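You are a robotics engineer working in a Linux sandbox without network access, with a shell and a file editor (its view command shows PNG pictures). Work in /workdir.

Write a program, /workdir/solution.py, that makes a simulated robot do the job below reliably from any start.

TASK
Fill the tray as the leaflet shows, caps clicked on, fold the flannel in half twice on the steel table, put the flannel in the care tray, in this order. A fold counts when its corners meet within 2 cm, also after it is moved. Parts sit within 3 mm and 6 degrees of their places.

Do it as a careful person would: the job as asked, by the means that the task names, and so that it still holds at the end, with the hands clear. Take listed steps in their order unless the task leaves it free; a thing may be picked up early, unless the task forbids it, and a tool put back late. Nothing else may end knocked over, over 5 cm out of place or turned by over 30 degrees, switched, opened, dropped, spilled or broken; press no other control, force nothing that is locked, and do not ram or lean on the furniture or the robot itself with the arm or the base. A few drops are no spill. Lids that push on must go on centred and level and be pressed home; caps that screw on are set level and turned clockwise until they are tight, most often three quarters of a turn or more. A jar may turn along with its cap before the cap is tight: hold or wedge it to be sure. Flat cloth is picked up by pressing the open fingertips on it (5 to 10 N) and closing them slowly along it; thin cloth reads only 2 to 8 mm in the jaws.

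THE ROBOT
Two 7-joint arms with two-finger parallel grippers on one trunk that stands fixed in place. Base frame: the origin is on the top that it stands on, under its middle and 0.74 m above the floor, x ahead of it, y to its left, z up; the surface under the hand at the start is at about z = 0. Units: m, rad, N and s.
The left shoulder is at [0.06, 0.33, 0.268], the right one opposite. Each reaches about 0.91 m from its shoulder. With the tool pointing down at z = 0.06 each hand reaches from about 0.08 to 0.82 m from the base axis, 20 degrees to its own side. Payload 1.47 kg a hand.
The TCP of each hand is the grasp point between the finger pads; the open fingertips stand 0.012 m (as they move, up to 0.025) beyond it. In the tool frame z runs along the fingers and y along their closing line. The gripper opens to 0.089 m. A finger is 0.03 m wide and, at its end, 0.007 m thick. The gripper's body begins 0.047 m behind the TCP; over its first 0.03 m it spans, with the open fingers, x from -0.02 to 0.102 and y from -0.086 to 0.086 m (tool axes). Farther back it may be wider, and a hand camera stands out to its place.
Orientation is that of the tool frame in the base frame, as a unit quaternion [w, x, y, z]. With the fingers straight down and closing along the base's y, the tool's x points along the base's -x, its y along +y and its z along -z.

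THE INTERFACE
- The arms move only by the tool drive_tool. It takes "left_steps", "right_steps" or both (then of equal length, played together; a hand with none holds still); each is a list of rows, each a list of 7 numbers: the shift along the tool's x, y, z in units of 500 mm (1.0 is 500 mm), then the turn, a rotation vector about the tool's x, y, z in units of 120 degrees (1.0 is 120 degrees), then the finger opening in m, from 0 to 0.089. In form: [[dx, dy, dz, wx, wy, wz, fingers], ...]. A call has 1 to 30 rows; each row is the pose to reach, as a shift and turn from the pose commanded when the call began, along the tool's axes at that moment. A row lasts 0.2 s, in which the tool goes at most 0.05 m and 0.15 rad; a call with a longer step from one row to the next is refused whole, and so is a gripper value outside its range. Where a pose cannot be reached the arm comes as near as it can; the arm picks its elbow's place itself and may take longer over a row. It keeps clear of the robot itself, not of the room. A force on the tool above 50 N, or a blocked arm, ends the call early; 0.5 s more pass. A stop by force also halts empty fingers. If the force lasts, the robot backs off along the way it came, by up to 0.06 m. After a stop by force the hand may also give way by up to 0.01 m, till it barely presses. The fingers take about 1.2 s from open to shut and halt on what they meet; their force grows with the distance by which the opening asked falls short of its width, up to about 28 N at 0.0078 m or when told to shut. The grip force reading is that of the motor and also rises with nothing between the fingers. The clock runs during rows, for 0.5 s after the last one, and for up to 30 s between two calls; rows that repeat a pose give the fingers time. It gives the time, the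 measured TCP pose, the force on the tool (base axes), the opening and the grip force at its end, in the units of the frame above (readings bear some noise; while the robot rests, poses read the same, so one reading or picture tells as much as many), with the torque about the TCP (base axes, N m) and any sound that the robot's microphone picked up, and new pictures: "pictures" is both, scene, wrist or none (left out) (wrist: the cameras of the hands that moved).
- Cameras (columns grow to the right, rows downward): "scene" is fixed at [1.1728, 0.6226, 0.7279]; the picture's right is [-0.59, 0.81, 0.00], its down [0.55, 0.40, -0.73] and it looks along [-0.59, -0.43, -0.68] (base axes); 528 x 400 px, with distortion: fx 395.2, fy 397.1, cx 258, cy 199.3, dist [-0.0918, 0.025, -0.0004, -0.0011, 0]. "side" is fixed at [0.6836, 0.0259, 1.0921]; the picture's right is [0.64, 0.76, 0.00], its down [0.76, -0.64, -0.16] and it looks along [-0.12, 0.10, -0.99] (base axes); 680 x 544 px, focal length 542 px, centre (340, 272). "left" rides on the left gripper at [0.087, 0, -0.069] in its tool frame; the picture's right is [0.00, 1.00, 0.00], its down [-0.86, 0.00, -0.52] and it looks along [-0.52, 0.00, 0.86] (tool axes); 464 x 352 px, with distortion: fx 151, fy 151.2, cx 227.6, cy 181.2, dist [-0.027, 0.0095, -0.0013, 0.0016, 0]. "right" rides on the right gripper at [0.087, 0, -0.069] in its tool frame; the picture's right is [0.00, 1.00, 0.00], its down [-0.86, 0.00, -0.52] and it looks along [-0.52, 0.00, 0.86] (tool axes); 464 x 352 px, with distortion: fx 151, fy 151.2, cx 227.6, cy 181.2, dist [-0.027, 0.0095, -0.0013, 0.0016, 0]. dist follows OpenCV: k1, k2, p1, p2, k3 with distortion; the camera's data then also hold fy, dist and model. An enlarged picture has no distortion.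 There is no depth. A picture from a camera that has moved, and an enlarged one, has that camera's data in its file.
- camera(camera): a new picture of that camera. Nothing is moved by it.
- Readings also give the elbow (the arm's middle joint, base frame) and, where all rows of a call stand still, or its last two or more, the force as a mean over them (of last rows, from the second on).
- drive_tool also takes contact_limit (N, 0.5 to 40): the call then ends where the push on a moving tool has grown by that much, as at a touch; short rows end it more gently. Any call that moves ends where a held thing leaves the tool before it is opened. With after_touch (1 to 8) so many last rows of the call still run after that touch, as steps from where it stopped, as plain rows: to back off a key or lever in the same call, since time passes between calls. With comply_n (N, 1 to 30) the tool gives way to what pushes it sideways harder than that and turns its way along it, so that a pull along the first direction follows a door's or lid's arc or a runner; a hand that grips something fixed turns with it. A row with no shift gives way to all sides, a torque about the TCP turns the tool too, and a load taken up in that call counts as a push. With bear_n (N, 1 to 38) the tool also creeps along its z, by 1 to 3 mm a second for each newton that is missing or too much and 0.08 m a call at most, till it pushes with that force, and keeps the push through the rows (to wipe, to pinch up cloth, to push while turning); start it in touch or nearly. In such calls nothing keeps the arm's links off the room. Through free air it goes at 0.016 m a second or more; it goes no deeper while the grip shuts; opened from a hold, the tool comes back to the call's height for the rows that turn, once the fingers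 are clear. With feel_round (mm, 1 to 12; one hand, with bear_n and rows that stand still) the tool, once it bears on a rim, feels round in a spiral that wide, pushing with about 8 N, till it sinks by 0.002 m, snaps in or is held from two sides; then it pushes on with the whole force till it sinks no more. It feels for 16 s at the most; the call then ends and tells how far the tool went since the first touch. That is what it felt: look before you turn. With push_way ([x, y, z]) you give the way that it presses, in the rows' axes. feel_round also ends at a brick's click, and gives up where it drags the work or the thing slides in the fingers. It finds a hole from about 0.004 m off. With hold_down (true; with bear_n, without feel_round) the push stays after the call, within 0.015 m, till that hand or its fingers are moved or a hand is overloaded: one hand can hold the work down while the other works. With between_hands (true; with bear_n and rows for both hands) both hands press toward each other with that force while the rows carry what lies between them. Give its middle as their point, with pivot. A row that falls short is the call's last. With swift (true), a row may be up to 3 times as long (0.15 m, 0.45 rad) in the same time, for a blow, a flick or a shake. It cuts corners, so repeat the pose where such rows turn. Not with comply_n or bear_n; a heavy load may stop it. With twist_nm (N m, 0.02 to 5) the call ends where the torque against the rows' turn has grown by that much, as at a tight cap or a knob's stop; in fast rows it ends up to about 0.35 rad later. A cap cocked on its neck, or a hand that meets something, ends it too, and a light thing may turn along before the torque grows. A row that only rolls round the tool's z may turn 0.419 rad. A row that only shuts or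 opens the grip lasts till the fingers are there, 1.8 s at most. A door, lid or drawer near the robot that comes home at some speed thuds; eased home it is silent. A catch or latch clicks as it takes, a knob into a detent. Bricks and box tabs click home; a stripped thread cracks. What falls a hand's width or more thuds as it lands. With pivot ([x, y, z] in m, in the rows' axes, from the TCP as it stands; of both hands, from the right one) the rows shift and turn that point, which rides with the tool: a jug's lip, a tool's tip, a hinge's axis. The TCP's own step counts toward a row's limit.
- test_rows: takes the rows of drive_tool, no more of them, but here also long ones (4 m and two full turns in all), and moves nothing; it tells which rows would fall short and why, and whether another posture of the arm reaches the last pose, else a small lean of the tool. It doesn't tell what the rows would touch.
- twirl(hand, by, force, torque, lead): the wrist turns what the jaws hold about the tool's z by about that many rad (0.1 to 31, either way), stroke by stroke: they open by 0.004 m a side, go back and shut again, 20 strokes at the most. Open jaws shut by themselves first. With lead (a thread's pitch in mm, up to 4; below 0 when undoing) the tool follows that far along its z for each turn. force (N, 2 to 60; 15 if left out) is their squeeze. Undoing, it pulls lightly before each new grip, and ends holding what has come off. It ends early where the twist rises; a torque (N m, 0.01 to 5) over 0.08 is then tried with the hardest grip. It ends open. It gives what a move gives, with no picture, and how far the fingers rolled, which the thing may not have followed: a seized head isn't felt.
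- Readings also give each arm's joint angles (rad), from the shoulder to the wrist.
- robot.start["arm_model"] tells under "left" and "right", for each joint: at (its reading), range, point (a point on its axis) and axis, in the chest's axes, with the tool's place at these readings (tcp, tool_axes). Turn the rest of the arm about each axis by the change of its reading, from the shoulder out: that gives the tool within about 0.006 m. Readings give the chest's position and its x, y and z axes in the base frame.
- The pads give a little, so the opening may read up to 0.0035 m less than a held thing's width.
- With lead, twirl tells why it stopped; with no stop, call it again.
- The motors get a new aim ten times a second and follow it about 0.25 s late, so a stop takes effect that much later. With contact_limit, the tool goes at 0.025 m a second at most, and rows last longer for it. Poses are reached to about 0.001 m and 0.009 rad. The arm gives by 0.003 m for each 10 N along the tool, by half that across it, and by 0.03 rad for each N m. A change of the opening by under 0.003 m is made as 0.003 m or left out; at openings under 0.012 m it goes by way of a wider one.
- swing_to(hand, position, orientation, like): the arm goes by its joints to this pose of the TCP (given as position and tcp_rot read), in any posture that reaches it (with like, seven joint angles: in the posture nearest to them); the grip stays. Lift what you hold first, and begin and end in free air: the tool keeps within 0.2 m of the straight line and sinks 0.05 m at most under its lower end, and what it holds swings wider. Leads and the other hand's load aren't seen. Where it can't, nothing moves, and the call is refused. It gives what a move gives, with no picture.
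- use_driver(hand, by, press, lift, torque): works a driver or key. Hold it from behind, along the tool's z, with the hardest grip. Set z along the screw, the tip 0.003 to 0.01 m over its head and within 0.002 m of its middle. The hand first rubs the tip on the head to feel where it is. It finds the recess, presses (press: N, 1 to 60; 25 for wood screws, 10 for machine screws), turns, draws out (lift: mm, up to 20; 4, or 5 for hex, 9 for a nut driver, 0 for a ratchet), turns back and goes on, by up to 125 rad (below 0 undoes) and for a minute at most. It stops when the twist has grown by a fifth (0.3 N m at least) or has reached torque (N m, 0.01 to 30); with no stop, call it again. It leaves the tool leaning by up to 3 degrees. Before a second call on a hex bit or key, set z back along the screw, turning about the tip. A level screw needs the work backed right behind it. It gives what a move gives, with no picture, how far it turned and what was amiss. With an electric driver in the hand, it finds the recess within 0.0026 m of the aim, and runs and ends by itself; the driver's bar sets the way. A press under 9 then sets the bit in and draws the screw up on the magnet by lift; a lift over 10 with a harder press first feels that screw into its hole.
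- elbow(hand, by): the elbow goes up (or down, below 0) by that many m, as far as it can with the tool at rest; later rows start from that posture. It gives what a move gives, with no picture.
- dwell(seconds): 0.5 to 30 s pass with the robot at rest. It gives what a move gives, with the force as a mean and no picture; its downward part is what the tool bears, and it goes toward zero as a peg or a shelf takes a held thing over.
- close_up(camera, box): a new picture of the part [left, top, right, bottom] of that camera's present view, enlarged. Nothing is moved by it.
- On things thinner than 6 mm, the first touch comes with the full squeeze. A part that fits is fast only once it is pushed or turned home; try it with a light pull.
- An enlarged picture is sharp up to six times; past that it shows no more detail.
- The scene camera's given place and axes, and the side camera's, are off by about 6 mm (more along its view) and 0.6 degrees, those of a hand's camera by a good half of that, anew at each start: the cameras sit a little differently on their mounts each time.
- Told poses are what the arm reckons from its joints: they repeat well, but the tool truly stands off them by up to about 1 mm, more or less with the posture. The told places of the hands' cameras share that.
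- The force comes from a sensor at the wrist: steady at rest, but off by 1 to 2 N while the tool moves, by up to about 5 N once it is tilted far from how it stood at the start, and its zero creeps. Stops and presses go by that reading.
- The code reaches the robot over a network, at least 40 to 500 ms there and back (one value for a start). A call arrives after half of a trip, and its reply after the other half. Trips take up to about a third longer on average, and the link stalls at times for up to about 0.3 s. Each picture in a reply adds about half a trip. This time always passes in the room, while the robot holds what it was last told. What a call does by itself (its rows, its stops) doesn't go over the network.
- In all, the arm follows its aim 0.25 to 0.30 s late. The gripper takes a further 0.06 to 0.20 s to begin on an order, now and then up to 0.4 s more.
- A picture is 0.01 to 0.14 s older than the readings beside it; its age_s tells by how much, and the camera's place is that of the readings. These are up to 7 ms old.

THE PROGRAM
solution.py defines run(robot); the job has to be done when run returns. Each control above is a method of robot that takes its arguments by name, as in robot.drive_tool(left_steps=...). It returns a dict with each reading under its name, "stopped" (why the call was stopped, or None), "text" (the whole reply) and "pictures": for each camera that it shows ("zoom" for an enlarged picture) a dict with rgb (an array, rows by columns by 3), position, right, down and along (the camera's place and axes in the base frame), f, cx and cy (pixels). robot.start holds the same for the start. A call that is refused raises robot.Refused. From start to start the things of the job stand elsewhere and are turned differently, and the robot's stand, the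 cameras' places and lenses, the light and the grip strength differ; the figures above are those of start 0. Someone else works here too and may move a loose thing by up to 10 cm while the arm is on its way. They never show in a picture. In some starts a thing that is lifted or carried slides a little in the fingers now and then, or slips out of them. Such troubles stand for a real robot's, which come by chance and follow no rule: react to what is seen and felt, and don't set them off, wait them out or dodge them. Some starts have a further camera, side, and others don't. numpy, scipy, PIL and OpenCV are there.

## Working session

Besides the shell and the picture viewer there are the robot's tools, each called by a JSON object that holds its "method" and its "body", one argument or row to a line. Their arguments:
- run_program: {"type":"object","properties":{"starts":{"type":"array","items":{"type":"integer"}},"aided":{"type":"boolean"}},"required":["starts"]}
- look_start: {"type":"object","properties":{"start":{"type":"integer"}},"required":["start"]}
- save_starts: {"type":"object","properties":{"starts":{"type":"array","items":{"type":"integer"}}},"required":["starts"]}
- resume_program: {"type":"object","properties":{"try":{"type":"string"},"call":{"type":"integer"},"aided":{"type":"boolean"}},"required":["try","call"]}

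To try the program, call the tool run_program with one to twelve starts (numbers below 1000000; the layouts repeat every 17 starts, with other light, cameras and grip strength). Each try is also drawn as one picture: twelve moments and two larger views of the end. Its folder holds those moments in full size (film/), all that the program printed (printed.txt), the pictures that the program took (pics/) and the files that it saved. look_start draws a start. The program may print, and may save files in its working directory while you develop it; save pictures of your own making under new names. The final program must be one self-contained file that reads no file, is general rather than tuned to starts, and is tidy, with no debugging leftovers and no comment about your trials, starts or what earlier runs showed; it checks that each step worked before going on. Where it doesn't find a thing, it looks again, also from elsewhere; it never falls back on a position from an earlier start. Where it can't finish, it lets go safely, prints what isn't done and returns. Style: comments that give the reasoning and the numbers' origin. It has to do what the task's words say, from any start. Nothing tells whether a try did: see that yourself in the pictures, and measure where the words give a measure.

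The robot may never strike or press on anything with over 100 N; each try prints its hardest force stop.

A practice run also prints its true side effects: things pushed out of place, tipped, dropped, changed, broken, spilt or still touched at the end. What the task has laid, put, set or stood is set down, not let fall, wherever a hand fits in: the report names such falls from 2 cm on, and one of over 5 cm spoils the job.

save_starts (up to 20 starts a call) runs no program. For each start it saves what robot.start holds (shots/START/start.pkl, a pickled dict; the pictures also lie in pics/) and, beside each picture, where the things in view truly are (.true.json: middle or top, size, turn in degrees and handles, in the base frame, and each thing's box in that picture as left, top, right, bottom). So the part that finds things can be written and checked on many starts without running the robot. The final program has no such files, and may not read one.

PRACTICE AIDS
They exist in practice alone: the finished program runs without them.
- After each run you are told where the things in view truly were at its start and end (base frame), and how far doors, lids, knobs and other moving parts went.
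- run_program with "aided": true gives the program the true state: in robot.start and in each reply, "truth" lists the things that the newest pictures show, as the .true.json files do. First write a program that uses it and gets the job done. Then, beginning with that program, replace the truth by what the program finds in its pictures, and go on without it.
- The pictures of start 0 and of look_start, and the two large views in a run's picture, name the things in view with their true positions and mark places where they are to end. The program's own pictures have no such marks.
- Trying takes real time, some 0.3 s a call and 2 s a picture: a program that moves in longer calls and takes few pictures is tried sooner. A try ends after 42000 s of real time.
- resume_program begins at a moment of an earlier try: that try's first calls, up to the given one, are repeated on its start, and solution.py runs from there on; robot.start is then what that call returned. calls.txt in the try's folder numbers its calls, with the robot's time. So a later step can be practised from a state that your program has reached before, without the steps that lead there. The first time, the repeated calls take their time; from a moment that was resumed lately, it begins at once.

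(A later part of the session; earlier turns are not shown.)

```bash
cd /workdir; cat w/src/g_shape*; cat w/src/z_run*; cat w/x6.py; cat w/dev.py; cat w/build.py
```

```text
# ---------------------------------------------------------------- the flannel's shape

SIDE = 0.3  # of the spread flannel's outline, as measured
STRIDE = 0.002
MEET = 0.0225  # the corners have to meet within 2 cm; in the pictures that reads 2.5 mm more
# By the number of folds: the outline's length and width, the least and most that a side may be over that,
# and how blunt a corner may be.  Corners that miss each other by 2 cm make a side 1 cm longer.
NEAT = {0: ((SIDE, SIDE), -0.012, 0.015, 0.009),
        1: ((SIDE, 0.148), -0.018, 0.016, 0.012),
        2: ((0.148, 0.148), -0.014, 0.02, 0.018)}


class Shape:
    """The flannel's outline on a level plane, as points that run round it to the left."""

    def __init__(self, view, image, xy, z):
        self.view = view
        steps = span(0.3, 0.001)
        cells = at_height(xy + grid(steps, steps).reshape(len(steps), -1, 2), z)
        shown = view.shows(cells)
        patch = largest_patch((view.sample(image, cells) > 0.5) & shown, 3)
        if patch.sum() < 1000:
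            raise Trouble("the flannel is not to be seen")
        self.whole = not (maximum_filter(patch, 7) & ~shown).any()
        contour = cv2.findContours(patch.astype(np.uint8), cv2.RETR_EXTERNAL, cv2.CHAIN_APPROX_NONE)[0][0]
        self.area = cv2.contourArea(contour) * 1e-6
        points = gaussian_filter(cells[contour[:, 0, 1], contour[:, 0, 0], :2], (1.5, 0), mode="wrap")
        lengths = np.cumsum(np.linalg.norm(points - np.roll(points, 1, 0), axis=1))
        self.points = np.transpose([np.interp(np.arange(0, lengths[-1], STRIDE), lengths, values, period=lengths[-1])
                                    for values in points.T])
        self.middle = (self.points.min(0) + self.points.max(0)) / 2

    def chords(self, reach):
        """From each point, the ways to the points this far back and ahead along the outline."""
        return [unit(np.roll(self.points, side * round(reach / STRIDE), 0) - self.points) for side in (1, -1)]

    def bend(self, reach):
        """How far the outline turns left at each point, taken over this reach."""
        back, ahead = self.chords(reach)
        return nearest_turn(heading(ahead.T) - heading(-back.T), 0)

    def inward(self, index):
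        """The way that halves the corner at a point."""
        back, ahead = self.chords(0.03)
        return heading(across(ahead[index] - back[index]))

    @cached_property
    def tips(self):
        """By its point's number, how much each tip looks like a true corner (1) and not like a fold's end."""
        bends = [self.bend(reach) for reach in (0.012, 0.025, 0.05)]
        likeness = np.mean([np.minimum(bend / rad(full), 1) for bend, full in zip(bends, (70, 80, 90))], 0)
        peaks = (bends[1] == maximum_filter(bends[1], 25, mode="wrap")) & (bends[1] > rad(35))
        return {index: likeness[index] for index in np.flatnonzero(peaks)}

    def run(self, first, second):
        """The numbers of the points from one to another."""
        return np.arange(first, first + (second - first) % len(self.points)) % len(self.points)

    def edge_likeness(self, first, second):
        """The outline from one corner to the next is a little shorter than a side, and has no tip in it: 0 at best."""
        run = self.run(first, second)
        # The weights are fitted to heaps whose true corners were known.
        bulge = self.bend(0.025)[run[12:-12]].max(initial=rad(15)) - rad(15)
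        stretch = max(np.linalg.norm(self.points[first] - self.points[second]) - SIDE - 0.005, 0)
        return -5.5 * abs(len(run) * STRIDE - 0.29) - 3.5 * stretch - 0.4 * bulge

    def corners(self, yaw):
        """Where its four sides meet, round to the left from the hind right corner as seen along this heading."""
        turn = nearest_turn(rad(cv2.minAreaRect(self.points.astype(np.float32))[2]), yaw, np.pi / 2)
        ends = np.argmax(self.points @ Frame(np.zeros(2), turn).to_base(SQUARE).T, 0)
        lines = []
        for first, second in zip(ends, np.roll(ends, -1)):
            side = self.points[np.append(self.run(first, second), [second] * 2)]
            dx, dy, x, y = cv2.fitLine(side.astype(np.float32), cv2.DIST_L1, 0, 1e-4, 1e-3).ravel()
            lines.append([-dy, dx, dy * x - dx * y])
        meets = np.cross(np.roll(lines, 1, 0), lines)
        return meets[:, :2] / np.where(meets[:, 2:] == 0, 1e-9, meets[:, 2:])

    def sides(self, yaw):
        corners = self.corners(yaw)
        return np.linalg.norm(np.roll(corners, -1, 0) - corners, axis=1)

    def is_folded(self, folds, yaw):
        """Whether it is the rectangle that so many neat folds make, the first of them along this heading."""
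        size, least, most, blunt = NEAT[folds]
        excess = self.sides(yaw) - np.tile(size, 2)
        # A dog-ear shows as an outline that falls short of a corner.
        return least < excess.min() and excess.max() < most and cdist(self.corners(yaw), self.points).min(1).max() < blunt

    def hem(self, corner, outward, aside, z, clear, least):
        """How far in from a corner the top layer ends: there the shadow under its edge begins."""
        inward, side = np.arange(0.075, -0.008, -0.0005), np.arange(0, 0.025, 0.001)
        shade, steps = np.log(self.view.rgb + 8).mean(2), 0
        for slant in span(0.2, 0.05):
            cells = corner - np.add.outer(inward, slant * side)[..., None] * outward - np.outer(clear + side, aside)
            steps = np.maximum(steps, np.abs(gaussian_filter(self.view.sample(shade, at_height(cells, z)).mean(1), 2, order=1)))
        first = np.argmax(np.append(steps[:-1] > least, True))
        return inward[first + steps[first:first + 8].argmax()]

    def mismatch(self, yaw, z, covered=()):
        """Of the twice folded flannel, how far the lower corners stand out from the top one, which is at this height."""
        corners = self.corners(yaw)
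        outward = unit(corners[0] + corners[3] - corners[1] - corners[2])
        aside = across(outward)
        # The weave makes steps of 0.008 in the shade, the layer's end 0.04 and its side 0.02.
        short = self.hem(corners[0], outward, aside, z, 0.017, 0.022)
        narrow = self.hem(corners[0], aside, outward, z, short + 0.006, 0.014)
        ways = (self.points - corners[0]) @ np.array([outward, aside]).T + [short, narrow]
        # The outline rounds the corners off by 1.5 mm.
        seen = np.linalg.norm(ways[(ways > [-0.003, -0.012]).all(1)], axis=1).max(initial=0) + 0.0015
        top = corners[0] - short * outward - narrow * aside
        return max([seen, *(np.linalg.norm(upper - lower) for upper in (top, corners[0]) for lower in covered)])


# ---------------------------------------------------------------- the job


def run(robot):
    arms, scene = Arms(robot), Scene()
    eyes, pilot = Eyes(arms), Pilot(arms, scene)
    scout = Scout(arms, eyes, scene, pilot)
    filler, folder = (worker(arms, eyes, scene, pilot, scout) for worker in (Filler, Folder))
    try:
        arms.move({"left": [[KEEP, KEEP, SURVEY_Z + 0.02, KEEP, KEEP, KEEP, WIDE]],
                   "right": [[KEEP, KEEP, ASIDE["right"][2], KEEP, KEEP, KEEP, KEEP]]})
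        arms.move({"right": [ASIDE["right"]]})
        scout.take_stock()
        filler.fill()
        folder.fold_and_stow()
        print("Done: the tray is filled and the folded flannel lies in it.")
    except Trouble as trouble:
        undone = [f"placing the {part}" for part in PARTS if part not in scene.placed]
        print(f"Stopped: {trouble}.  Not done: {', '.join(undone + ['folding and stowing the flannel'])}.")
        with suppress(Trouble):
            filler.free_hand() if filler.hold else folder.put_back()
        with suppress(Trouble):
            if filler.holding():
                # With no better place for it, the part is let down where it is.
                filler.sink(arms.position("left")[2], 3, 0.005)
                filler.let_go(WIDE)
CAP=640; MEET=.04
def setup(robot):
    Filler.fill=lambda s:None; n=[0]; _st=Folder.is_stowed; _mv=Arms.move; _rd=Folder.is_ready
    def st(s,sh): n[0]+=1; log('stowed',_st(s,sh)); return n[0]>1 or s.arms.now['t']>360
    Folder.is_stowed=st
    def mv(a,paths,*r,**k):
        if ST['tag'][-1:]!=['second_fold'] or not ST['f'].taken: return _mv(a,paths,*r,**k)
        for p in paths['left']:
            o=_mv(a,{'left':[p]},*r,**k); f=ST['f']; shot(f,'arc',a.position('left')*[1,1,.3],.17) if SHOTS else 0
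            if 'order' in ST: log(' WP',mm(f.scene.table.to_own(a.position('left'))),mm(f.scene.table.to_own(TRUTH['flannel']['own_corners'])[ST['order']][[2,1]]))
        return o
    Arms.move=mv; wrap(Folder,'look',before=lambda s,*a:ST.update(f=s))
import pickle,traceback,builtins
np.set_printoptions(precision=3,suppress=True,linewidth=250)
LOG=open('log.txt','w'); DATA=[]; TRUTH={}; ST={'n':0,'tag':[],'arms':None,'shots':0}
def log(*a): LOG.write(f"[{ST['n']} {ST['arms'].now['t'] if ST['arms'] else 0:.0f}] "+' '.join(str(x) for x in a)+'\n'); LOG.flush()
def print(*a): log('PRINT',*a); builtins.print(*[str(x)[:150] for x in a])
NAME={('orange','bottle'):'antiseptic spray bottle',('blue','bottle'):'mouth drops bottle',('white','bottle'):'wound gel jar',('yellow','bottle'):'wound powder shaker',('red','bottle'):'swab tube'}
def tname(p): return NAME.get((p.colour,p.kind),str(p))
mm=lambda x:np.round(np.array(x)*1e3).astype(int).tolist()
_call=Arms.call
def call(self,control,**kw):
    ST['arms']=self; ST['n']+=1
    if self.now['t']>CAP: raise RuntimeError('time cap')
    try: r=_call(self,control,**kw)
    except Refusal as e: log('REFUSED',control,str(e)[:150]); raise
    for t in r.get('truth') or []:
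        o=TRUTH.get(t['name'])
        if o and 'centre' in t and t['name'] not in('flannel',ST.get('cur')) and np.linalg.norm(np.array(t['centre'])-o['centre'])>.004: log('   MOVED',t['name'],o['centre'],t['centre'])
        TRUTH[t['name']]=t
    st=r.get('stopped')
    if (st and 'as much as was asked' not in st) or r.get('heard') or control=='swing_to' or 'feel_round' in kw: log('   ',ST['tag'][-1:],control,'feel'*('feel_round' in kw),st and st[:150],r.get('heard',''))
    if 'short' in r.get('text',''): log('   SHORT',ST['tag'][-1:],[l[:200] for l in r['text'].splitlines() if 'short' in l][:1])
    return r
Arms.call=call
_view=Eyes.view
def view(self,picture):
    v=_view(self,picture)
    if picture['rgb'] is not self.arms.robot.start['pictures']['left']['rgb']:
        DATA.append(dict(n=ST['n'],tag='/'.join(ST['tag']),cur=ST.get('cur'),pic=dict(picture,rgb=cv2.imencode('.png',picture['rgb'])[1]),tool=v.tool,mount=self.mount,truth=dict(TRUTH)))
    return v
Eyes.view=view
def wrap(cls,name,after=None,before=None):
    f=getattr(cls,name)
    def g(s,*a,**k):
        ST['tag'].append(name)
        try:
            before and before(s,*a); o=f(s,*a,**k); after and after(s,o,*a); return o
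        finally: ST['tag'].pop()
    setattr(cls,name,g)
def err(p):
    t=TRUTH.get(tname(p)); return mm(p.middle-t['centre']) if t else '?'
def cloth(scene):
    t=TRUTH.get('flannel')
    return (mm(scene.table.to_own(t['own_corners'])),t['lies_open'],t['top_z']) if t else ''
def shot(s,tag,C,r=.2):
    if not SHOTS: return
    c=s.arms.robot.start['pictures']['scene']; d=np.array(C)-c['position']; z=d@c['along']; x=np.array([d@c['right'],d@c['down']])/z*c['f']+[c['cx'],c['cy']]; h=min(r/z*c['f'],199)*np.array([1.32,1]); x=np.clip(x,h,np.array([528,400])-h)
    p=s.arms.call('close_up',camera='scene',box=np.r_[x-h,x+h].astype(int).tolist())['pictures']['zoom']; cv2.imwrite(f"v_{ST['shots']:02d}_{tag}.png",p['rgb'][...,::-1]); ST['shots']+=1; log(' shot',tag,*cloth(s.scene))
SHOTS=True; CAP=900
def dump(s):
    sc=s.scene; fr=lambda f:(f.xy,f.yaw)
    pickle.dump(dict(table=fr(sc.table),tray=fr(sc.tray),leaflet=fr(sc.leaflet),mount=s.eyes.mount,xy=getattr(s,'xy',None),tried=getattr(s,'tried',[]),opening=s.arms.opening,placed=[str(p) for p in sc.placed],
        start={k:(v if k!='pictures' else {c:dict(p,rgb=np.zeros((1,1,3))+0*np.zeros(1) if 0 else p['rgb'].shape) for c,p in v.items()}) for k,v in s.arms.robot.start.items() if k not in('truth','text')},now={k:v for k,v in s.arms.now.items() if k not in('truth','text','pictures','arm_model')}),open(f"state_{ST['n']}.pkl",'wb'))
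for n in('survey','calibrate','find_tray','search'): wrap(Scout,n)
for n in('pick','insert','set_down','nudge'): wrap(Filler,n,before=lambda s,*a,n=n:n in('set_down','nudge') and log(' ',n))
wrap(Scout,'sort_out',lambda s,o,*a:log('sort_out',{k:err(p) for k,p in s.scene.loose.items() if not p.upright or err(p)=='?' or np.abs(err(p)).max()>4},'missing',[str(p) for p in PARTS if str(p) not in s.scene.loose and str(p) not in map(str,s.scene.placed)]))
wrap(Scout,'inspect',lambda s,o,p:log('  inspect',p,err(p),'->',o and (o.axis,err(o))))
wrap(Scout,'take_stock',lambda s,o:log('stock table',s.scene.table,'tray',mm(s.scene.tray.xy-TRUTH['care tray']['centre'][:2]) if TRUTH else '','mount',s.eyes.mount*1e3))
wrap(Filler,'bring',lambda s,o,p,*a:log('placed',p,err(s.scene.seat(p))),lambda s,p,*a:ST.update(cur=tname(p)))
wrap(Filler,'confirm',lambda s,o,p,*a:err(o)!='?' and np.abs(err(o)).max()>2 and log('  confirm',p,err(o)))
wrap(Filler,'check_hold',lambda s,o,*a:log('  hold',err(s.carried()),'tilt',np.degrees(np.arccos(s.carried().axis[2])).round(1)))
wrap(Filler,'is_home',lambda s,o,p,*a:o or log('  not home',p))
wrap(Filler,'press',lambda s,o,p:log('  press',o))
wrap(Folder,'look',lambda s,o,f:(log('look',f,o.whole,'sides',mm(o.sides(s.scene.table.yaw)),'at',mm(s.scene.table.to_own(o.corners(s.scene.table.yaw))),'blunt',mm(cdist(o.corners(s.scene.table.yaw),o.points).min(1)),'area %.2f'%(o.area/.09),'mis',f==2 and mm(o.mismatch(s.yaw if s.scene.ground(o.middle) else s.scene.table.yaw,STACK_Z+s.scene.ground(o.middle))),*([gaps(s)] if gaps(s) else ['truth',*cloth(s.scene)])),dump(s)),lambda s,f:dump(s))
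wrap(Folder,'choose_tips',lambda s,o,sh:log(' tips',{h:(mm(s.scene.table.to_own(xy)),round(np.degrees(a-s.scene.table.yaw))) for h,(xy,a) in o.items()}))
wrap(Folder,'from_above',lambda s,o,xy,a:log(' above',mm(s.scene.table.to_own(o[0])),round(np.degrees(o[1]-s.scene.table.yaw))))
wrap(Folder,'take',lambda s,o,p,*a:log(' take',ST['tag'][-2:-1],{h:(s.arms.width(h),mm(s.scene.table.to_own(s.arms.position(h))),s.arms.now[h+'_force'][2]) for h in p}))
def gaps(s):
    "corner offsets from the bottom corner, in the frame (outward, aside) of the stack or the table"
    t=TRUTH.get('flannel')
    if not t: return ''
    k=s.scene.table.to_own(t['own_corners'])
    if cdist(k[:,:2],k[:,:2]).max()<.08:
        o=unit(k[:,:2].mean(0)-s.scene.table.to_own(t['centre'])[:2]); o=way(nearest_turn(heading(o)-np.pi/4,0)); o=way(nearest_turn(s.scene.tray.yaw-s.scene.table.yaw if s.scene.ground(t['centre'][:2]) else 0,heading(o),np.pi/2))
        k=k[ST['order']][[2,1,0,3]] if 'order' in ST else k[np.argsort(k[:,2])]; d=k[1:]-k[0]
        return f"STACK {mm(np.c_[d[:,:2]@o,d[:,:2]@across(o),d[:,2]])} max {mm(cdist(k[:,:2],k[:,:2]).max())} base {mm(k[0])}"
    if 'order' in ST and t['lies_open']<.6: k=k[ST['order']]; return f"STRIP {mm(np.array([k[0]-k[3],k[1]-k[2]])*[-1,-1,1])} base {mm(k[2])}"
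    return ''
def order(s):
    if 'flannel' in TRUTH: c=s.scene.table.to_own(TRUTH['flannel']['own_corners'])[:,:2]; ST['order']=np.roll(np.argmax((c-c.mean(0))@SQUARE.T,0),2)
wrap(Folder,'lay',lambda s,o,ps,z:(shot(s,'laid',[*np.mean([p.spot for p in ps.values()],0),0],.2 if len(ps)>1 else .15),log(' RES',ST['tag'][-2:-1],gaps(s))),
     lambda s,ps,z:(log(' lay',{h:(s.arms.width(h),mm(s.scene.table.to_own(s.arms.position(h)))) for h in ps}),len(ps)==1 and shot(s,'over',s.arms.position('left')*[1,1,0],.15)))
wrap(Folder,'put_back',before=lambda s:(log(' put_back',list(s.taken),[s.arms.width(h) for h in HANDS]),shot(s,'setback',[*s.site().xy,.1],.3)))
wrap(Folder,'corner',lambda s,o,e,*a:log(' corner',mm(s.scene.table.to_own(e)),'->',mm(s.scene.table.to_own(o))))
wrap(Folder,'draw_out',lambda s,o,p,*a:shot(s,'drawn',[*s.site().xy,0],.28))
wrap(Folder,'first_fold',before=lambda s,*a:order(s))
for n in('spread','peel','first_fold','second_fold','stow'): wrap(Folder,n,before=lambda s,*a,n=n:log(n))
_run=run
def run(robot):
    for t in robot.start.get('truth') or []: TRUTH[t['name']]=t
    try: globals().get('setup',lambda r:0)(robot); _run(robot)
    except Exception: print('CRASH',traceback.format_exc()[-140:]); log(traceback.format_exc())
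    finally: log('END'); pickle.dump(DATA,open('data.pkl','wb'))
import sys,glob
src=''.join(open(f).read() for f in sorted(glob.glob('/workdir/w/src/*.py')))
for d in sys.argv[1:]: src+='\n\n'+open(f'/workdir/w/{d}.py').read()
open('/workdir/solution.py','w').write(src); compile(src,'s','exec'); print(len(src.splitlines()),'lines')
```

```bash
cd /workdir; cat w/src/f_tray*
```

```text
# ---------------------------------------------------------------- filling the tray

WRIST_TURN = rad(160)  # the last joint turns 175 degrees each way
SQUEEZE = 0.008  # asking this much under a width gives the whole grip force
PAD = 0.015  # half a finger's width
TIGHT = -0.003  # the hand's model is this much too big
FAR, LEANING = 0.78, rad(35)  # this far from the shoulder, a part may have to be fetched with the hand pitched farther
STEEPEST, FLATTEST = rad(-25), rad(76)  # beyond these pitches the camera or the wrist meets the table


@dataclass
class Stance:
    """A pose of the left hand at a part; the hand comes down aside of it by that vector."""
    position: np.ndarray
    yaw: float
    pitch: float
    merit: float = 0.0
    opening: float = KEEP
    room: float = 0.0
    aside: np.ndarray = field(default_factory=lambda: np.zeros(3))

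    def pose(self, shift=0.0, opening=KEEP):
        return [*(self.position + shift), self.yaw, self.pitch, 0, opening]


def stances_round(point, in_tool, pitch, turns=span(WRIST_TURN, rad(5))):
    """The stances, all round, that bring a point of the tool frame to this point."""
    return [Stance(point - tool_axes(yaw, pitch) @ in_tool, yaw, pitch, -0.01 * abs(pitch))
            for yaw in azimuth("left", point) + turns]


class Filler:
    """Puts the bottles in their sockets and the caps on the bottles, with the left hand."""

    def __init__(self, arms, eyes, scene, pilot, scout):
        self.arms, self.eyes, self.scene, self.pilot, self.scout = arms, eyes, scene, pilot, scout
        self.hold = None  # the held part, with its base and axis in the tool frame

    def fill(self):
        """Bottles first, then caps.  After a setback the others go first, which also makes room."""
        scene = self.scene
        # Working outward, the camera looks over sockets that are still empty.
        outward = way(scene.tray.yaw) @ way(azimuth("left", scene.tray.socket("white")))
        setbacks = dict.fromkeys(sorted(PARTS, key=lambda part: outward * SOCKET_X[part.colour]), 0)
        upset = False
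        while setbacks:
            part = min(setbacks, key=lambda part: (part.kind, setbacks[part]))
            if setbacks[part] > 4:
                raise Trouble(f"the {part} could not be placed")
            try:
                if upset:
                    self.free_hand()
                    self.scout.sort_out(self.scout.find_tray())
                    upset = False
                self.bring(part, setbacks[part])
                del setbacks[part]
            except Trouble as trouble:
                print(f"Setback with the {part}: {trouble}")
                setbacks[part] += 1
                upset = True

    def bring(self, part, again):
        """Put a part in its place; again counts the setbacks with it, and each of them asks for more room."""
        scene, name = self.scene, str(part)
        self.arms.heard.clear()
        if not (again and self.is_home(part)):
            if again or name not in scene.loose or not scene.loose[name].upright:
                self.scout.search(part)
            # What has fallen may need nudges, a move to a roomy place and up to two quarter turns.
            for _ in range(7):
                if again and self.plan_grasp(scene.loose[name]).room < TIGHT + 0.002 * (again - 1):
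                    self.nudge(name)
                elif self.pick(name).upright and self.upright_pitch() < LEANING:
                    break
                else:
                    self.set_down()
                self.scout.search(part)
            else:
                raise Trouble("it will not stand up in the clear")
            self.insert(part)
            if not self.is_home(part, self.arms.pose("left")[3:5]):
                raise Trouble("it is not in its place")
        scene.loose.pop(name, None)
        scene.placed.append(part)

    def choose(self, part, stances, openings, ignore=(), mind_cloth=True):
        """The best of these stances at a part, with the best of these openings."""
        others = self.scene.others(part, *ignore)
        foot, now = circle(part.base, part.radius)[0][::4], self.arms.pose("left")[3]
        options = []
        for stance in stances:
            axes, toward = tool_axes(stance.yaw, stance.pitch), azimuth("left", stance.position)
            yaw = nearest_turn(stance.yaw, toward)
            if abs(yaw - toward) > WRIST_TURN or not all(reachable("left", stance.position + z * UP, axes) for z in (0, 0.12)):
                continue
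            screened = hidden(foot, stance.position + axes @ CAMERA_AT + 0.03 * UP, others).mean()
            for opening in openings:
                room = self.scene.room(stance.position + hand_points(opening) @ axes.T, others, mind_cloth)
                # Room counts up to 12 mm; a wide opening, a clear view and a short turn count for less.
                merit = (stance.merit + min(room, 0.012) + 0.4 * opening - 0.004 * screened
                         - 0.0005 * (abs(yaw - now) + abs(yaw - toward)))
                options.append((merit - (room < 0), replace(stance, yaw=yaw, opening=opening, room=room)))
        if not options:
            raise Trouble("its place is out of reach")
        return best(options)[1]

    def plan_grasp(self, part):
        """How to take a part; the pads are to hold it in the way that it will be put down."""
        scene, tip = self.scene, tip_length(2 * part.radius)
        openings = 2 * (part.radius + np.array([0.011, 0.007, 0.004]))
        # A bottle is taken high enough for the fingertips to stay over the deck, a cap just over its rim.
        grip = DECK_Z - SEAT_Z + 0.009 if part.kind == "bottle" else 0.004
        stances = []
        if part.upright:
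            far = np.linalg.norm(part.base[:2] - SHOULDER["left"][:2]) > FAR
            for pitch in rad([0, 10, 20, 30] + [45, 55] * bool(far)):
                # A leaning finger has a lower corner, and the part is taken toward that corner.
                on_tips = np.array([-PAD * np.sin(pitch), 0, tip - 0.004 * (pitch > LEANING)])
                stances += stances_round(part.base + (grip + 0.009 * np.sin(pitch)) * UP, on_tips, pitch)
        else:
            # Pitching the hand up turns whatever points to the camera's side upward.  Only a
            # grasp that leans the other way leaves enough pitch for a quarter turn.
            lying = part.axis[2] > -0.7
            length, depth = (part.height / 2, part.radius) if lying else (part.radius, part.height / 2)
            yaws = heading(part.axis) + rad(np.add.outer([0, 180], [-8, 0, 8])) if lying else span(np.pi, rad(10))
            for yaw in yaws.ravel():
                forward = not lying or way(yaw) @ part.axis[:2] > 0
                for pitch in rad([-20, -15, 0, 15, 30]):
                    point = part.middle + at_height((max(grip, PAD + 0.002) - length) * forward * way(yaw),
                                                    0.0015 + PAD * abs(np.sin(pitch)) - depth)
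                    skew = abs(across(way(yaw)) @ part.axis[:2])
                    stances.append(Stance(point - tip * tool_axes(yaw, pitch)[:, 2], yaw, pitch,
                                          0.015 * (forward and pitch < 0) - 0.03 * skew - 0.002 * abs(pitch)))
        on_table = part.upright and part.base[2] < 0.003
        stance = self.choose(part, stances, openings, mind_cloth=on_table)
        cloth = scene.heap.data[scene.heap.query_ball_point(part.base[:2], 0.06)]
        if stance.room < 0 and on_table and len(cloth):
            # The flannel's edge lies over it: reach in under that from the side, with the pads' edges.
            away = at_height(unit(part.base[:2] - cloth.mean(0)), 0)
            stances = [replace(stance, position=stance.position + 0.006 * away, aside=0.035 * away,
                               merit=stance.merit + 0.005 * way(stance.yaw) @ away[:2])
                       for stance in stances if abs(way(stance.yaw) @ away[:2]) > 0.98]
            stance = self.choose(part, stances, openings[1:], mind_cloth=False)
        return stance

    def nudge(self, name):
        """Drag a part, with the fingertips astride it, from where they cannot get round it."""
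        scene, part = self.scene, self.scene.loose[name]
        core = at_height(np.linspace(part.base, part.top, 3), max(part.middle[2], 0.02))
        shift = max(at_height(0.04 * way(span(np.pi, rad(15))), 0), key=lambda shift: sum(
            scene.room(core + share * shift, scene.others(part)) for share in (0.3, 0.6, 1)))
        crown = part.middle + (part.radius if abs(part.axis[2]) < 0.7 else part.height / 2) * UP
        stances = [replace(stance, merit=stance.merit + 0.005 * abs(way(stance.yaw) @ part.axis[:2]))
                   for pitch in rad([0, -15, 15, 30])
                   for stance in stances_round(crown, np.array([0, 0, tip_length(0)]), pitch)]
        stance = self.choose(part, stances, [part.radius], mind_cloth=False)
        if stance.room < TIGHT - 0.01:
            raise Trouble("there is no room for the hand")
        self.pilot.travel("left", stance.pose(0.015 * UP, stance.opening))
        self.sink(0.025, 3)
        self.sink(0.001, 4)
        self.arms.to("left", stance.position + shift, step=0.005, contact_limit=8)
        scene.loose[name] = part.moved((self.arms.position("left") - stance.position) * [1, 1, 0])

    def confirm(self, part, *rivals):
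        """Look at the part under the hand once more, for it may have been moved."""
        view = self.eyes.close([part.base, part.top], 0.03)
        seen = self.scout.recognise([part, *rivals], [view], 0.014, turns=() if abs(part.axis[2]) > 0.7 else [UP])
        if seen is None:
            raise Trouble("it is not as it was seen")
        self.scene.loose[str(part)] = seen
        return seen

    def pick(self, name):
        """Take a loose part, and give it as it stood or lay."""
        arms, scene = self.arms, self.scene
        for _ in range(3):
            part = scene.loose[name]
            stance = self.plan_grasp(part)
            if stance.room < TIGHT:
                raise Trouble("there is no room for the hand")
            # The fingertips wait over the tallest loose thing.
            tallest = max(DECK_Z, *(max(other.top[2], other.base[2], 2 * other.radius) for other in scene.loose.values()))
            hover = stance.aside + max(tallest + 0.04 - stance.position[2], 0.02) * UP
            self.pilot.travel("left", stance.pose(hover, stance.opening), then=[stance.pose()])
            seen = self.confirm(part, part.flipped())
            if np.linalg.norm(seen.middle - part.middle) < 0.005 and seen.axis @ part.axis > 0:
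                break
        else:
            raise Trouble("it does not keep still")
        stance.position = stance.position + seen.middle - part.middle
        arms.move({"left": [stance.pose(shift) for shift in (hover, stance.aside, 0)]}, step=0.005, contact_limit=6)
        if np.linalg.norm(arms.position("left") - stance.position) > 0.004:
            raise Trouble("the hand met something")
        part, seen = seen, self.confirm(seen)
        shift = seen.middle - part.middle
        if abs(shift[:2] @ across(way(stance.yaw))) > 0.006:
            raise Trouble("it has moved")
        if np.linalg.norm(shift) > 0.002:
            arms.move({"left": [stance.pose(shift)]}, step=0.005, contact_limit=6)
        arms.fingers(["left"], 2 * part.radius - SQUEEZE)
        axes = arms.axes("left")
        # The pads bring the part to their middle.
        self.hold = replace(part, base=(seen.base - arms.position("left")) @ axes * [1, 0, 1],
                            axis=unit(seen.axis @ axes * [1, 0, 1]))
        del scene.loose[name]
        if not self.holding():
            raise Trouble("the fingers did not get it")
        if stance.aside.any():
            arms.move({"left": [stance.pose(stance.aside + 0.002 * UP)]}, step=0.01)
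        return seen

    def holding(self):
        return self.hold is not None and abs(self.arms.width("left") - 2 * self.hold.radius) < 0.005

    def carried(self):
        axes = self.arms.axes("left")
        return replace(self.hold, base=self.arms.position("left") + axes @ self.hold.base, axis=axes @ self.hold.axis)

    def upright_pitch(self):
        """The pitch at which the held part stands upright."""
        return np.arctan2(self.hold.axis[0], -self.hold.axis[2])

    def carry(self, stance, rise):
        """Take the held part to this height over a stance, slowly and no higher than the things on the way ask."""
        ends = [circle(end, self.hold.radius, self.hold.axis)[0][::4] for end in (self.hold.base, self.hold.top)]
        body = np.concatenate([hand_points(2 * self.hold.radius), *ends])
        arms, goal, pitch = self.arms, stance.pose(rise * UP), self.arms.pose("left")[4]
        if abs(stance.pitch - pitch) > rad(10) or max(pitch, stance.pitch) > LEANING:
            return self.pilot.travel("left", goal, TRAVEL_Z + 0.03, [stance.pose()], step=0.03)
        self.pilot.ease("left", self.pilot.route("left", goal, 0) + [stance.pose()])
        path = arms.rows({"left": self.pilot.route("left", goal, 0)}, 0.01)["left"]
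        needs = []
        for pose in path:
            points = at_height(pose, 0) + body @ tool_axes(*pose[3:6]).T
            # It stays 1 cm over any cap, found or not.
            needs.append(next((z for z in np.arange(0.036 - points[:, 2].min(), 0.2, 0.01)
                               if self.scene.room(points + (z - 0.01) * UP, self.scene.others()) > 0.012), 0.2))
        needs[0], needs[-1] = max(needs[0], arms.position("left")[2]), goal[2]
        # It rises by 1 cm for each cm of its way, and is up 3 cm early.
        ahead = np.abs(np.subtract.outer(*[np.arange(len(path))] * 2))
        path[:, 2] = np.max(needs - 0.01 * np.maximum(ahead - 3, 0), 1)
        arms.move({"left": [*path[:-1:3], path[-1], goal]}, 0.032)

    def check_hold(self, *points):
        """See how the part sits in the fingers now; it can slide and tip between the pads."""
        part, position, axes = self.carried(), self.arms.position("left"), self.arms.axes("left")
        view = self.eyes.close([part.base, part.top, *points], 0.035)
        match, seen = part.slid(view, 0.006, [self.scene.tray], axes)
        if match < 0.32:
            match, seen = best([(match, seen), part.slid(view, 0.016, [self.scene.tray], axes)])
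        if match < 0.24 or not self.holding():
            raise Trouble("it is not to be seen in the fingers")
        self.hold = replace(seen, base=(seen.base - position) @ axes, axis=seen.axis @ axes)
        return view

    def sink(self, depth, force, step=0.002):
        """Straight down by up to this depth, till the push reaches the force."""
        return self.arms.to("left", z=self.arms.position("left")[2] - depth, step=step, contact_limit=force)

    def let_go(self, opening):
        self.arms.fingers(["left"], opening)
        self.hold = None
        self.arms.to("left", z=self.arms.position("left")[2] + 0.03, step=0.015)

    def insert(self, part):
        """Bring the held part into its socket or onto its bottle's neck, and let go once it is down."""
        arms, scene = self.arms, self.scene
        bottle = Part(part.colour, "bottle")
        depth = DECK_Z - SEAT_Z if part.kind == "bottle" else bottle.height - SIZES[part.colour][3]
        # A cap that is on its neck rests 3 mm high till it is pressed.
        slack = depth / 2 if part.kind == "bottle" else 0.0048
        for attempt in range(5):
            seat = scene.seat(part)
            stances = stances_round(seat.base, self.hold.base, self.upright_pitch())
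            stance = self.choose(seat, stances, [2 * part.radius + 0.01], [bottle], mind_cloth=False)
            if stance.room < TIGHT:
                raise Trouble("there is no room for the hand")
            self.carry(stance, depth + 0.02)
            view = self.check_hold(scene.tray.socket(part.colour))
            held = self.carried()
            if not self.scout.follow_tray(view, [held]):
                self.scout.find_tray()
                continue
            if held.axis[2] < np.cos(rad(2.5)):
                continue
            # Socket and neck leave about 1 mm of play, so both ends are taken from the same picture.
            screens = [held, *scene.others(bottle)]
            mouth = (sight(view, scene.tray.ring(part.colour), screens) if part.kind == "bottle"
                     else scene.seat(bottle).sight(view, [scene.tray, *screens]))
            goal = scene.seat(part).base + fit([mouth], 0.003)[0]
            for _ in range(2):
                target = arms.position("left") + goal + (depth + 0.003) * UP - self.carried().base
                arms.to("left", target, target[2], step=0.02)
            # A firmer push takes it over the mouth's edge.  Feeling round drags the tray, and comes last.
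            for force, feel in ((4, False), (10, False), (6, True))[:2 if attempt < 2 else 3]:
                if feel:
                    arms.call("drive_tool", left_steps=[[0, 0, 0, 0, 0, 0, arms.opening["left"]]] * 5, bear_n=8,
                              feel_round=3, push_way=(-UP @ arms.axes("left")).tolist())
                self.sink(max(self.carried().base[2] - goal[2], 0) + 0.002, force)
                if self.holding() and self.carried().base[2] - goal[2] < slack:
                    return self.let_go(stance.opening)
        raise Trouble("it does not go in")

    def is_home(self, part, turn=None):
        """Whether the part is seen in its place and, if it is a cap, is or gets clicked on."""
        scene = self.scene
        seat = scene.seat(part)
        # From straight above, a ring would pass for a bottle's shoulder.
        pose = self.scout.station(seat.base[:2] + 0.09 * across(way(scene.tray.yaw)), TRAVEL_Z + 0.01)
        if turn is not None:
            pose = [*self.arms.position("left")[:2], TRAVEL_Z + 0.01, *turn, 0, KEEP]
        self.pilot.travel("left", pose)
        view = self.eyes.close(seat.middle, 0.09)
        self.scout.follow_tray(view, [seat])
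        screens = [scene.tray, *scene.others(part, Part(part.colour, "bottle"))]
        match, seen = scene.seat(part).fitted([view], 0.004, screens, np.eye(3))
        top = view.sample(view.colours[part.colour if part.kind == "cap" else "white"], circle(seen.top, 0.004)[0])
        if match.mean() < 0.28 or min(seen.tint([view], screens), top.mean()) < 0.3:
            return False
        return part.kind == "bottle" or "snap" in self.arms.heard or self.press(scene.seat(part))

    def press(self, cap):
        """Press a cap home with the shut fingertips, for between the pads it would only slide."""
        arms = self.arms
        stances = [stance for pitch in rad([0, 10, 20]) for stance in
                   stances_round(cap.top, np.array([-PAD * (pitch > 0), 0, tip_length(0)]), pitch)]
        stance = self.choose(cap, stances, [0.0], [Part(cap.colour, "bottle")], mind_cloth=False)
        arms.fingers(["left"], 0)
        self.pilot.travel("left", stance.pose(0.008 * UP))
        for force in (33, 40, 40, 0):
            self.sink(0.02, 3)
            proud = arms.position("left")[2] - stance.position[2]
            # A bare neck is 8 mm lower than a cap.  The arm gives by 12 mm under 40 N.
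            if proud > -0.004 and force:
                self.sink(0.02, force)
            arms.move({"left": [stance.pose(0.008 * UP)]}, step=0.02)
            if proud < -0.004 or "snap" in arms.heard:
                return proud > -0.004
        if proud > 0.002:
            raise Trouble("it does not click")
        return True

    def set_down(self):
        """Put the held part on a roomy spot of the table, as nearly upright as the hand can turn it."""
        arms, scene = self.arms, self.scene
        arms.to("left", z=max(arms.position("left")[2], TRAVEL_Z + 0.02), step=0.03)
        self.check_hold()
        part = self.hold
        pitches = nearest_turn(self.upright_pitch() + rad(np.array([0, -90, 90, 180])), 0)
        # A part that is let go at a lean of 8 degrees rights itself.
        pitch = next(np.clip(pitch, STEEPEST, FLATTEST) for pitch in pitches if STEEPEST < pitch < FLATTEST + rad(8))
        lean = abs(np.cos(pitch - self.upright_pitch()))
        opening = 2 * part.radius + 0.016
        # Its middle comes down to this height, or the last few mm short of it where a finger is lower.
        height = max(lean * part.height / 2 + (1 - lean) * part.radius,
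                     ((part.middle - hand_points(opening)) @ tool_axes(0, pitch)[2]).max() - 0.002)
        # From the side, the wrist keeps its usual bend however far the hand is pitched.
        turns, stances = rad(np.array([-120, -100, -80, 80, 100, 120])), []
        for distance, turn in grid(np.arange(0.34, 0.7, 0.03), rad(np.arange(-70, 40, 4))):
            xy = SHOULDER["left"][:2] + distance * way(turn)
            # To take it from any side again, the camera needs 0.12 of room.
            room = min(scene.room(at_height([xy], 0.031), scene.others()), scene.tray.distance(at_height(xy, 0.02)), 0.12)
            if scene.table.to_own(xy)[1] > 0.09 and scene.leaflet.to_own(xy)[1] < -0.08 and not scene.ground(xy) and room > 0.055:
                for stance in stances_round(at_height(xy, height + 0.003), part.middle, pitch, turns):
                    # The wrist, too, is to stay well off the leaflet, the mast and the other arm.
                    wrist = stance.position - 0.3 * tool_axes(stance.yaw, pitch)[:, 2]
                    if scene.leaflet.to_own(wrist)[1] < -0.1 and scene.table.to_own(wrist)[0] > 0.1:
                        stances.append(replace(stance, merit=0.1 * room - 0.02 * abs(distance - 0.5)))
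        stance = self.choose(self.carried(), stances, [opening])
        if stance.room < TIGHT:
            raise Trouble("there is no room to put it down")
        self.carry(stance, 0.015)
        self.check_hold()
        self.sink(self.carried().middle[2] - height + 0.003, 3)
        scene.loose[str(part)] = self.carried()
        self.let_go(stance.opening)

    def free_hand(self):
        """After a setback, put down what the hand still holds."""
        arms = self.arms
        if self.holding():
            self.set_down()
        else:
            self.let_go(min(max(arms.opening["left"], arms.width("left") + 0.01), WIDE))
        arms.to("left", z=max(arms.position("left")[2], TRAVEL_Z))
        arms.fingers(["left"], WIDE)
```

```bash
cd /workdir; grep -h "RES" runs/022_start*/log.txt | cut -c1-150 | head -70; cat w/f2.py
```

```text
[77 155]  RES ['first_fold'] STRIP [[16, 0, 13], [-1, -1, 18]] base [23, 36, 3]
[107 192]  RES ['second_fold'] STACK [[-1, 3, 5], [13, -1, 7], [14, -4, 19]] max 17 base [30, 34, 3]
[126 231]  RES ['stow'] STACK [[3, 3, 5], [14, -1, 5], [17, -3, 18]] max 17 base [540, 233, 7]
[78 159]  RES ['first_fold'] STRIP [[16, -1, 11], [-1, -1, 16]] base [97, 33, 3]
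[108 196]  RES ['second_fold'] STACK [[-2, 2, 5], [11, -4, 8], [4, -1, 23]] max 14 base [81, 33, 3]
[127 236]  RES ['stow'] STACK [[4, 1, 5], [16, -6, 7], [4, 1, 22]] max 17 base [547, 236, 7]
[78 163]  RES ['first_fold'] STRIP [[14, 0, 10], [-6, 3, 18]] base [39, 40, 3]
[108 199]  RES ['second_fold'] STACK [[-6, 6, 7], [6, -2, 11], [-11, 2, 22]] max 17 base [21, 39, 3]
[127 240]  RES ['stow'] STACK [[-8, 8, 5], [5, -2, 11], [-13, 5, 20]] max 20 base [446, 237, 7]
[78 178]  RES ['first_fold'] STRIP [[18, -2, 7], [-2, -2, 20]] base [18, 39, 3]
[108 216]  RES ['second_fold'] STACK [[-2, 1, 7], [11, -8, 7], [5, -4, 21]] max 15 base [30, 38, 3]
[127 255]  RES ['stow'] STACK [[-2, 7, 5], [12, -4, 8], [7, 1, 21]] max 17 base [536, 218, 7]
[77 175]  RES ['first_fold'] STRIP [[16, -1, 17], [-1, 0, 16]] base [94, 31, 3]
[107 217]  RES ['second_fold'] STACK [[-2, 2, 5], [9, -2, 9], [1, -2, 22]] max 12 base [80, 30, 3]
[126 261]  RES ['stow'] STACK [[8, 2, 5], [18, -2, 6], [4, 1, 22]] max 18 base [552, 233, 7]
[78 180]  RES ['first_fold'] STRIP [[22, 5, 7], [2, -5, 16]] base [45, 42, 3]
[108 221]  RES ['second_fold'] STACK [[1, -3, 6], [7, 0, 11], [1, -2, 22]] max 7 base [30, 37, 3]
[127 264]  RES ['stow'] STACK [[2, -6, 7], [8, -4, 11], [-2, 1, 26]] max 11 base [446, 235, 7]
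[219 499]  RES ['first_fold'] STRIP [[23, -3, 12], [-6, -5, 20]] base [56, 33, 3]
[249 540]  RES ['second_fold'] STACK [[-6, -1, 6], [-3, -9, 14], [-6, -2, 21]] max 10 base [51, 33, 3]
[268 581]  RES ['stow'] STACK [[-3, 8, 19], [-6, 1, 29], [-10, 10, 34]] max 14 base [444, 243, 7]
[77 159]  RES ['first_fold'] STRIP [[16, -4, 14], [0, -3, 19]] base [22, 38, 3]
[107 195]  RES ['second_fold'] STACK [[-1, 1, 6], [13, -8, 7], [11, -4, 20]] max 17 base [21, 38, 3]
[126 234]  RES ['stow'] STACK [[1, 5, 5], [13, -4, 7], [12, -1, 20]] max 15 base [539, 224, 7]
[78 189]  RES ['first_fold'] STRIP [[16, 2, 9], [-2, 1, 15]] base [95, 31, 3]
[108 226]  RES ['second_fold'] STACK [[-4, 3, 6], [8, -2, 11], [3, -5, 23]] max 13 base [81, 29, 3]
[127 266]  RES ['stow'] STACK [[-4, 7, 9], [4, 1, 16], [-2, 4, 27]] max 10 base [537, 241, 7]
[97 238]  RES ['first_fold'] STRIP [[25, 8, 10], [-1, -1, 14]] base [44, 38, 3]
[127 278]  RES ['second_fold'] STACK [[-1, -2, 6], [14, 0, 12], [11, -6, 26]] max 15 base [33, 34, 3]
[146 320]  RES ['stow'] STACK [[4, 6, 11], [18, 3, 15], [12, 4, 31]] max 18 base [457, 241, 7]
[195 438]  RES ['first_fold'] STRIP [[21, 7, 12], [-1, -2, 13]] base [40, 39, 3]
[225 480]  RES ['second_fold'] STACK [[-1, -1, 7], [-3, 0, 12], [-5, -4, 24]] max 6 base [33, 39, 3]
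[244 523]  RES ['stow'] STACK [[0, -4, 6], [-4, 0, 11], [-11, 1, 23]] max 13 base [436, 230, 7]
[77 180]  RES ['first_fold'] STRIP [[20, 8, 9], [-3, -1, 18]] base [20, 38, 3]
[107 229]  RES ['second_fold'] STACK [[-4, 3, 6], [13, -4, 6], [12, -15, 16]] max 24 base [31, 33, 3]
[126 273]  RES ['stow'] STACK [[-1, 4, 5], [14, -2, 2], [14, -13, 17]] max 23 base [543, 224, 7]
[197 460]  RES ['first_fold'] STRIP [[14, -8, 12], [-11, 11, 2]] base [25, 23, 8]
[227 507]  RES ['second_fold'] STACK [[-11, 10, 4], [18, -8, -1], [10, 0, 16]] max 34 base [9, 19, 5]
[246 554]  RES ['stow'] STACK [[-4, 12, 6], [20, -14, 0], [16, -7, 16]] max 35 base [546, 231, 7]
[77 155]  RES ['first_fold'] STRIP [[17, 4, 8], [-3, 1, 16]] base [91, 37, 3]
[107 190]  RES ['second_fold'] STACK [[-4, 4, 5], [10, -4, 10], [3, -3, 20]] max 16 base [81, 38, 3]
[126 228]  RES ['stow'] STACK [[3, 6, 5], [13, -1, 10], [4, 2, 22]] max 13 base [552, 240, 7]
[258 536]  RES ['first_fold'] STRIP [[19, 1, 10], [-1, 0, 11]] base [92, 40, 3]
[288 572]  RES ['second_fold'] STACK [[-2, 1, 5], [15, -4, 9], [10, 6, 18]] max 17 base [71, 39, 3]
[307 611]  RES ['stow'] STACK [[3, 0, 5], [15, -1, 9], [15, 9, 15]] max 17 base [554, 245, 7]
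[78 156]  RES ['first_fold'] STRIP [[17, 3, 9], [-7, -1, 18]] base [38, 44, 3]
[108 191]  RES ['second_fold'] STACK [[-7, 1, 8], [6, -6, 9], [-4, -4, 24]] max 15 base [13, 44, 3]
[127 230]  RES ['stow'] STACK [[-4, 2, 6], [8, -7, 9], [4, -3, 21]] max 16 base [452, 231, 7]
[299 636]  RES ['first_fold'] STRIP [[11, 3, 14], [-6, 0, 13]] base [42, 38, 3]
import re,glob,sys,numpy as np
for f in sorted(glob.glob(f'/workdir/runs/{sys.argv[1]}*/log.txt')):
    L=open(f).read().splitlines(); 
    for i,l in enumerate(L):
        if l.endswith('] second_fold'):
            out=[]; c=[]
            for m in L[i+1:i+16]:
                if ' corner ' in m: c.append(re.sub(r'.*-> ','',m).replace(' ','') if len(c)!=1 else re.sub(r'.* corner ','',m).replace(' ',''))
                if ' lay ' in m: t=eval(re.search(r"\((.*)\)",m).group(1))
                if ' RES ' in m:
                    s=np.array(eval(re.search(r'STACK (\[\[.*\]\])',m).group(1))); b=np.array(eval(m.split('base')[1]))
                    print(f.split('start')[1][:4],*c[1:],'w',t[0],'tcp',t[1][:2],'c2',b[:2],'c3-c2',s[2,:2],'tcp-c3',(t[1]-b)[:2]+s[2,:2]); break
```

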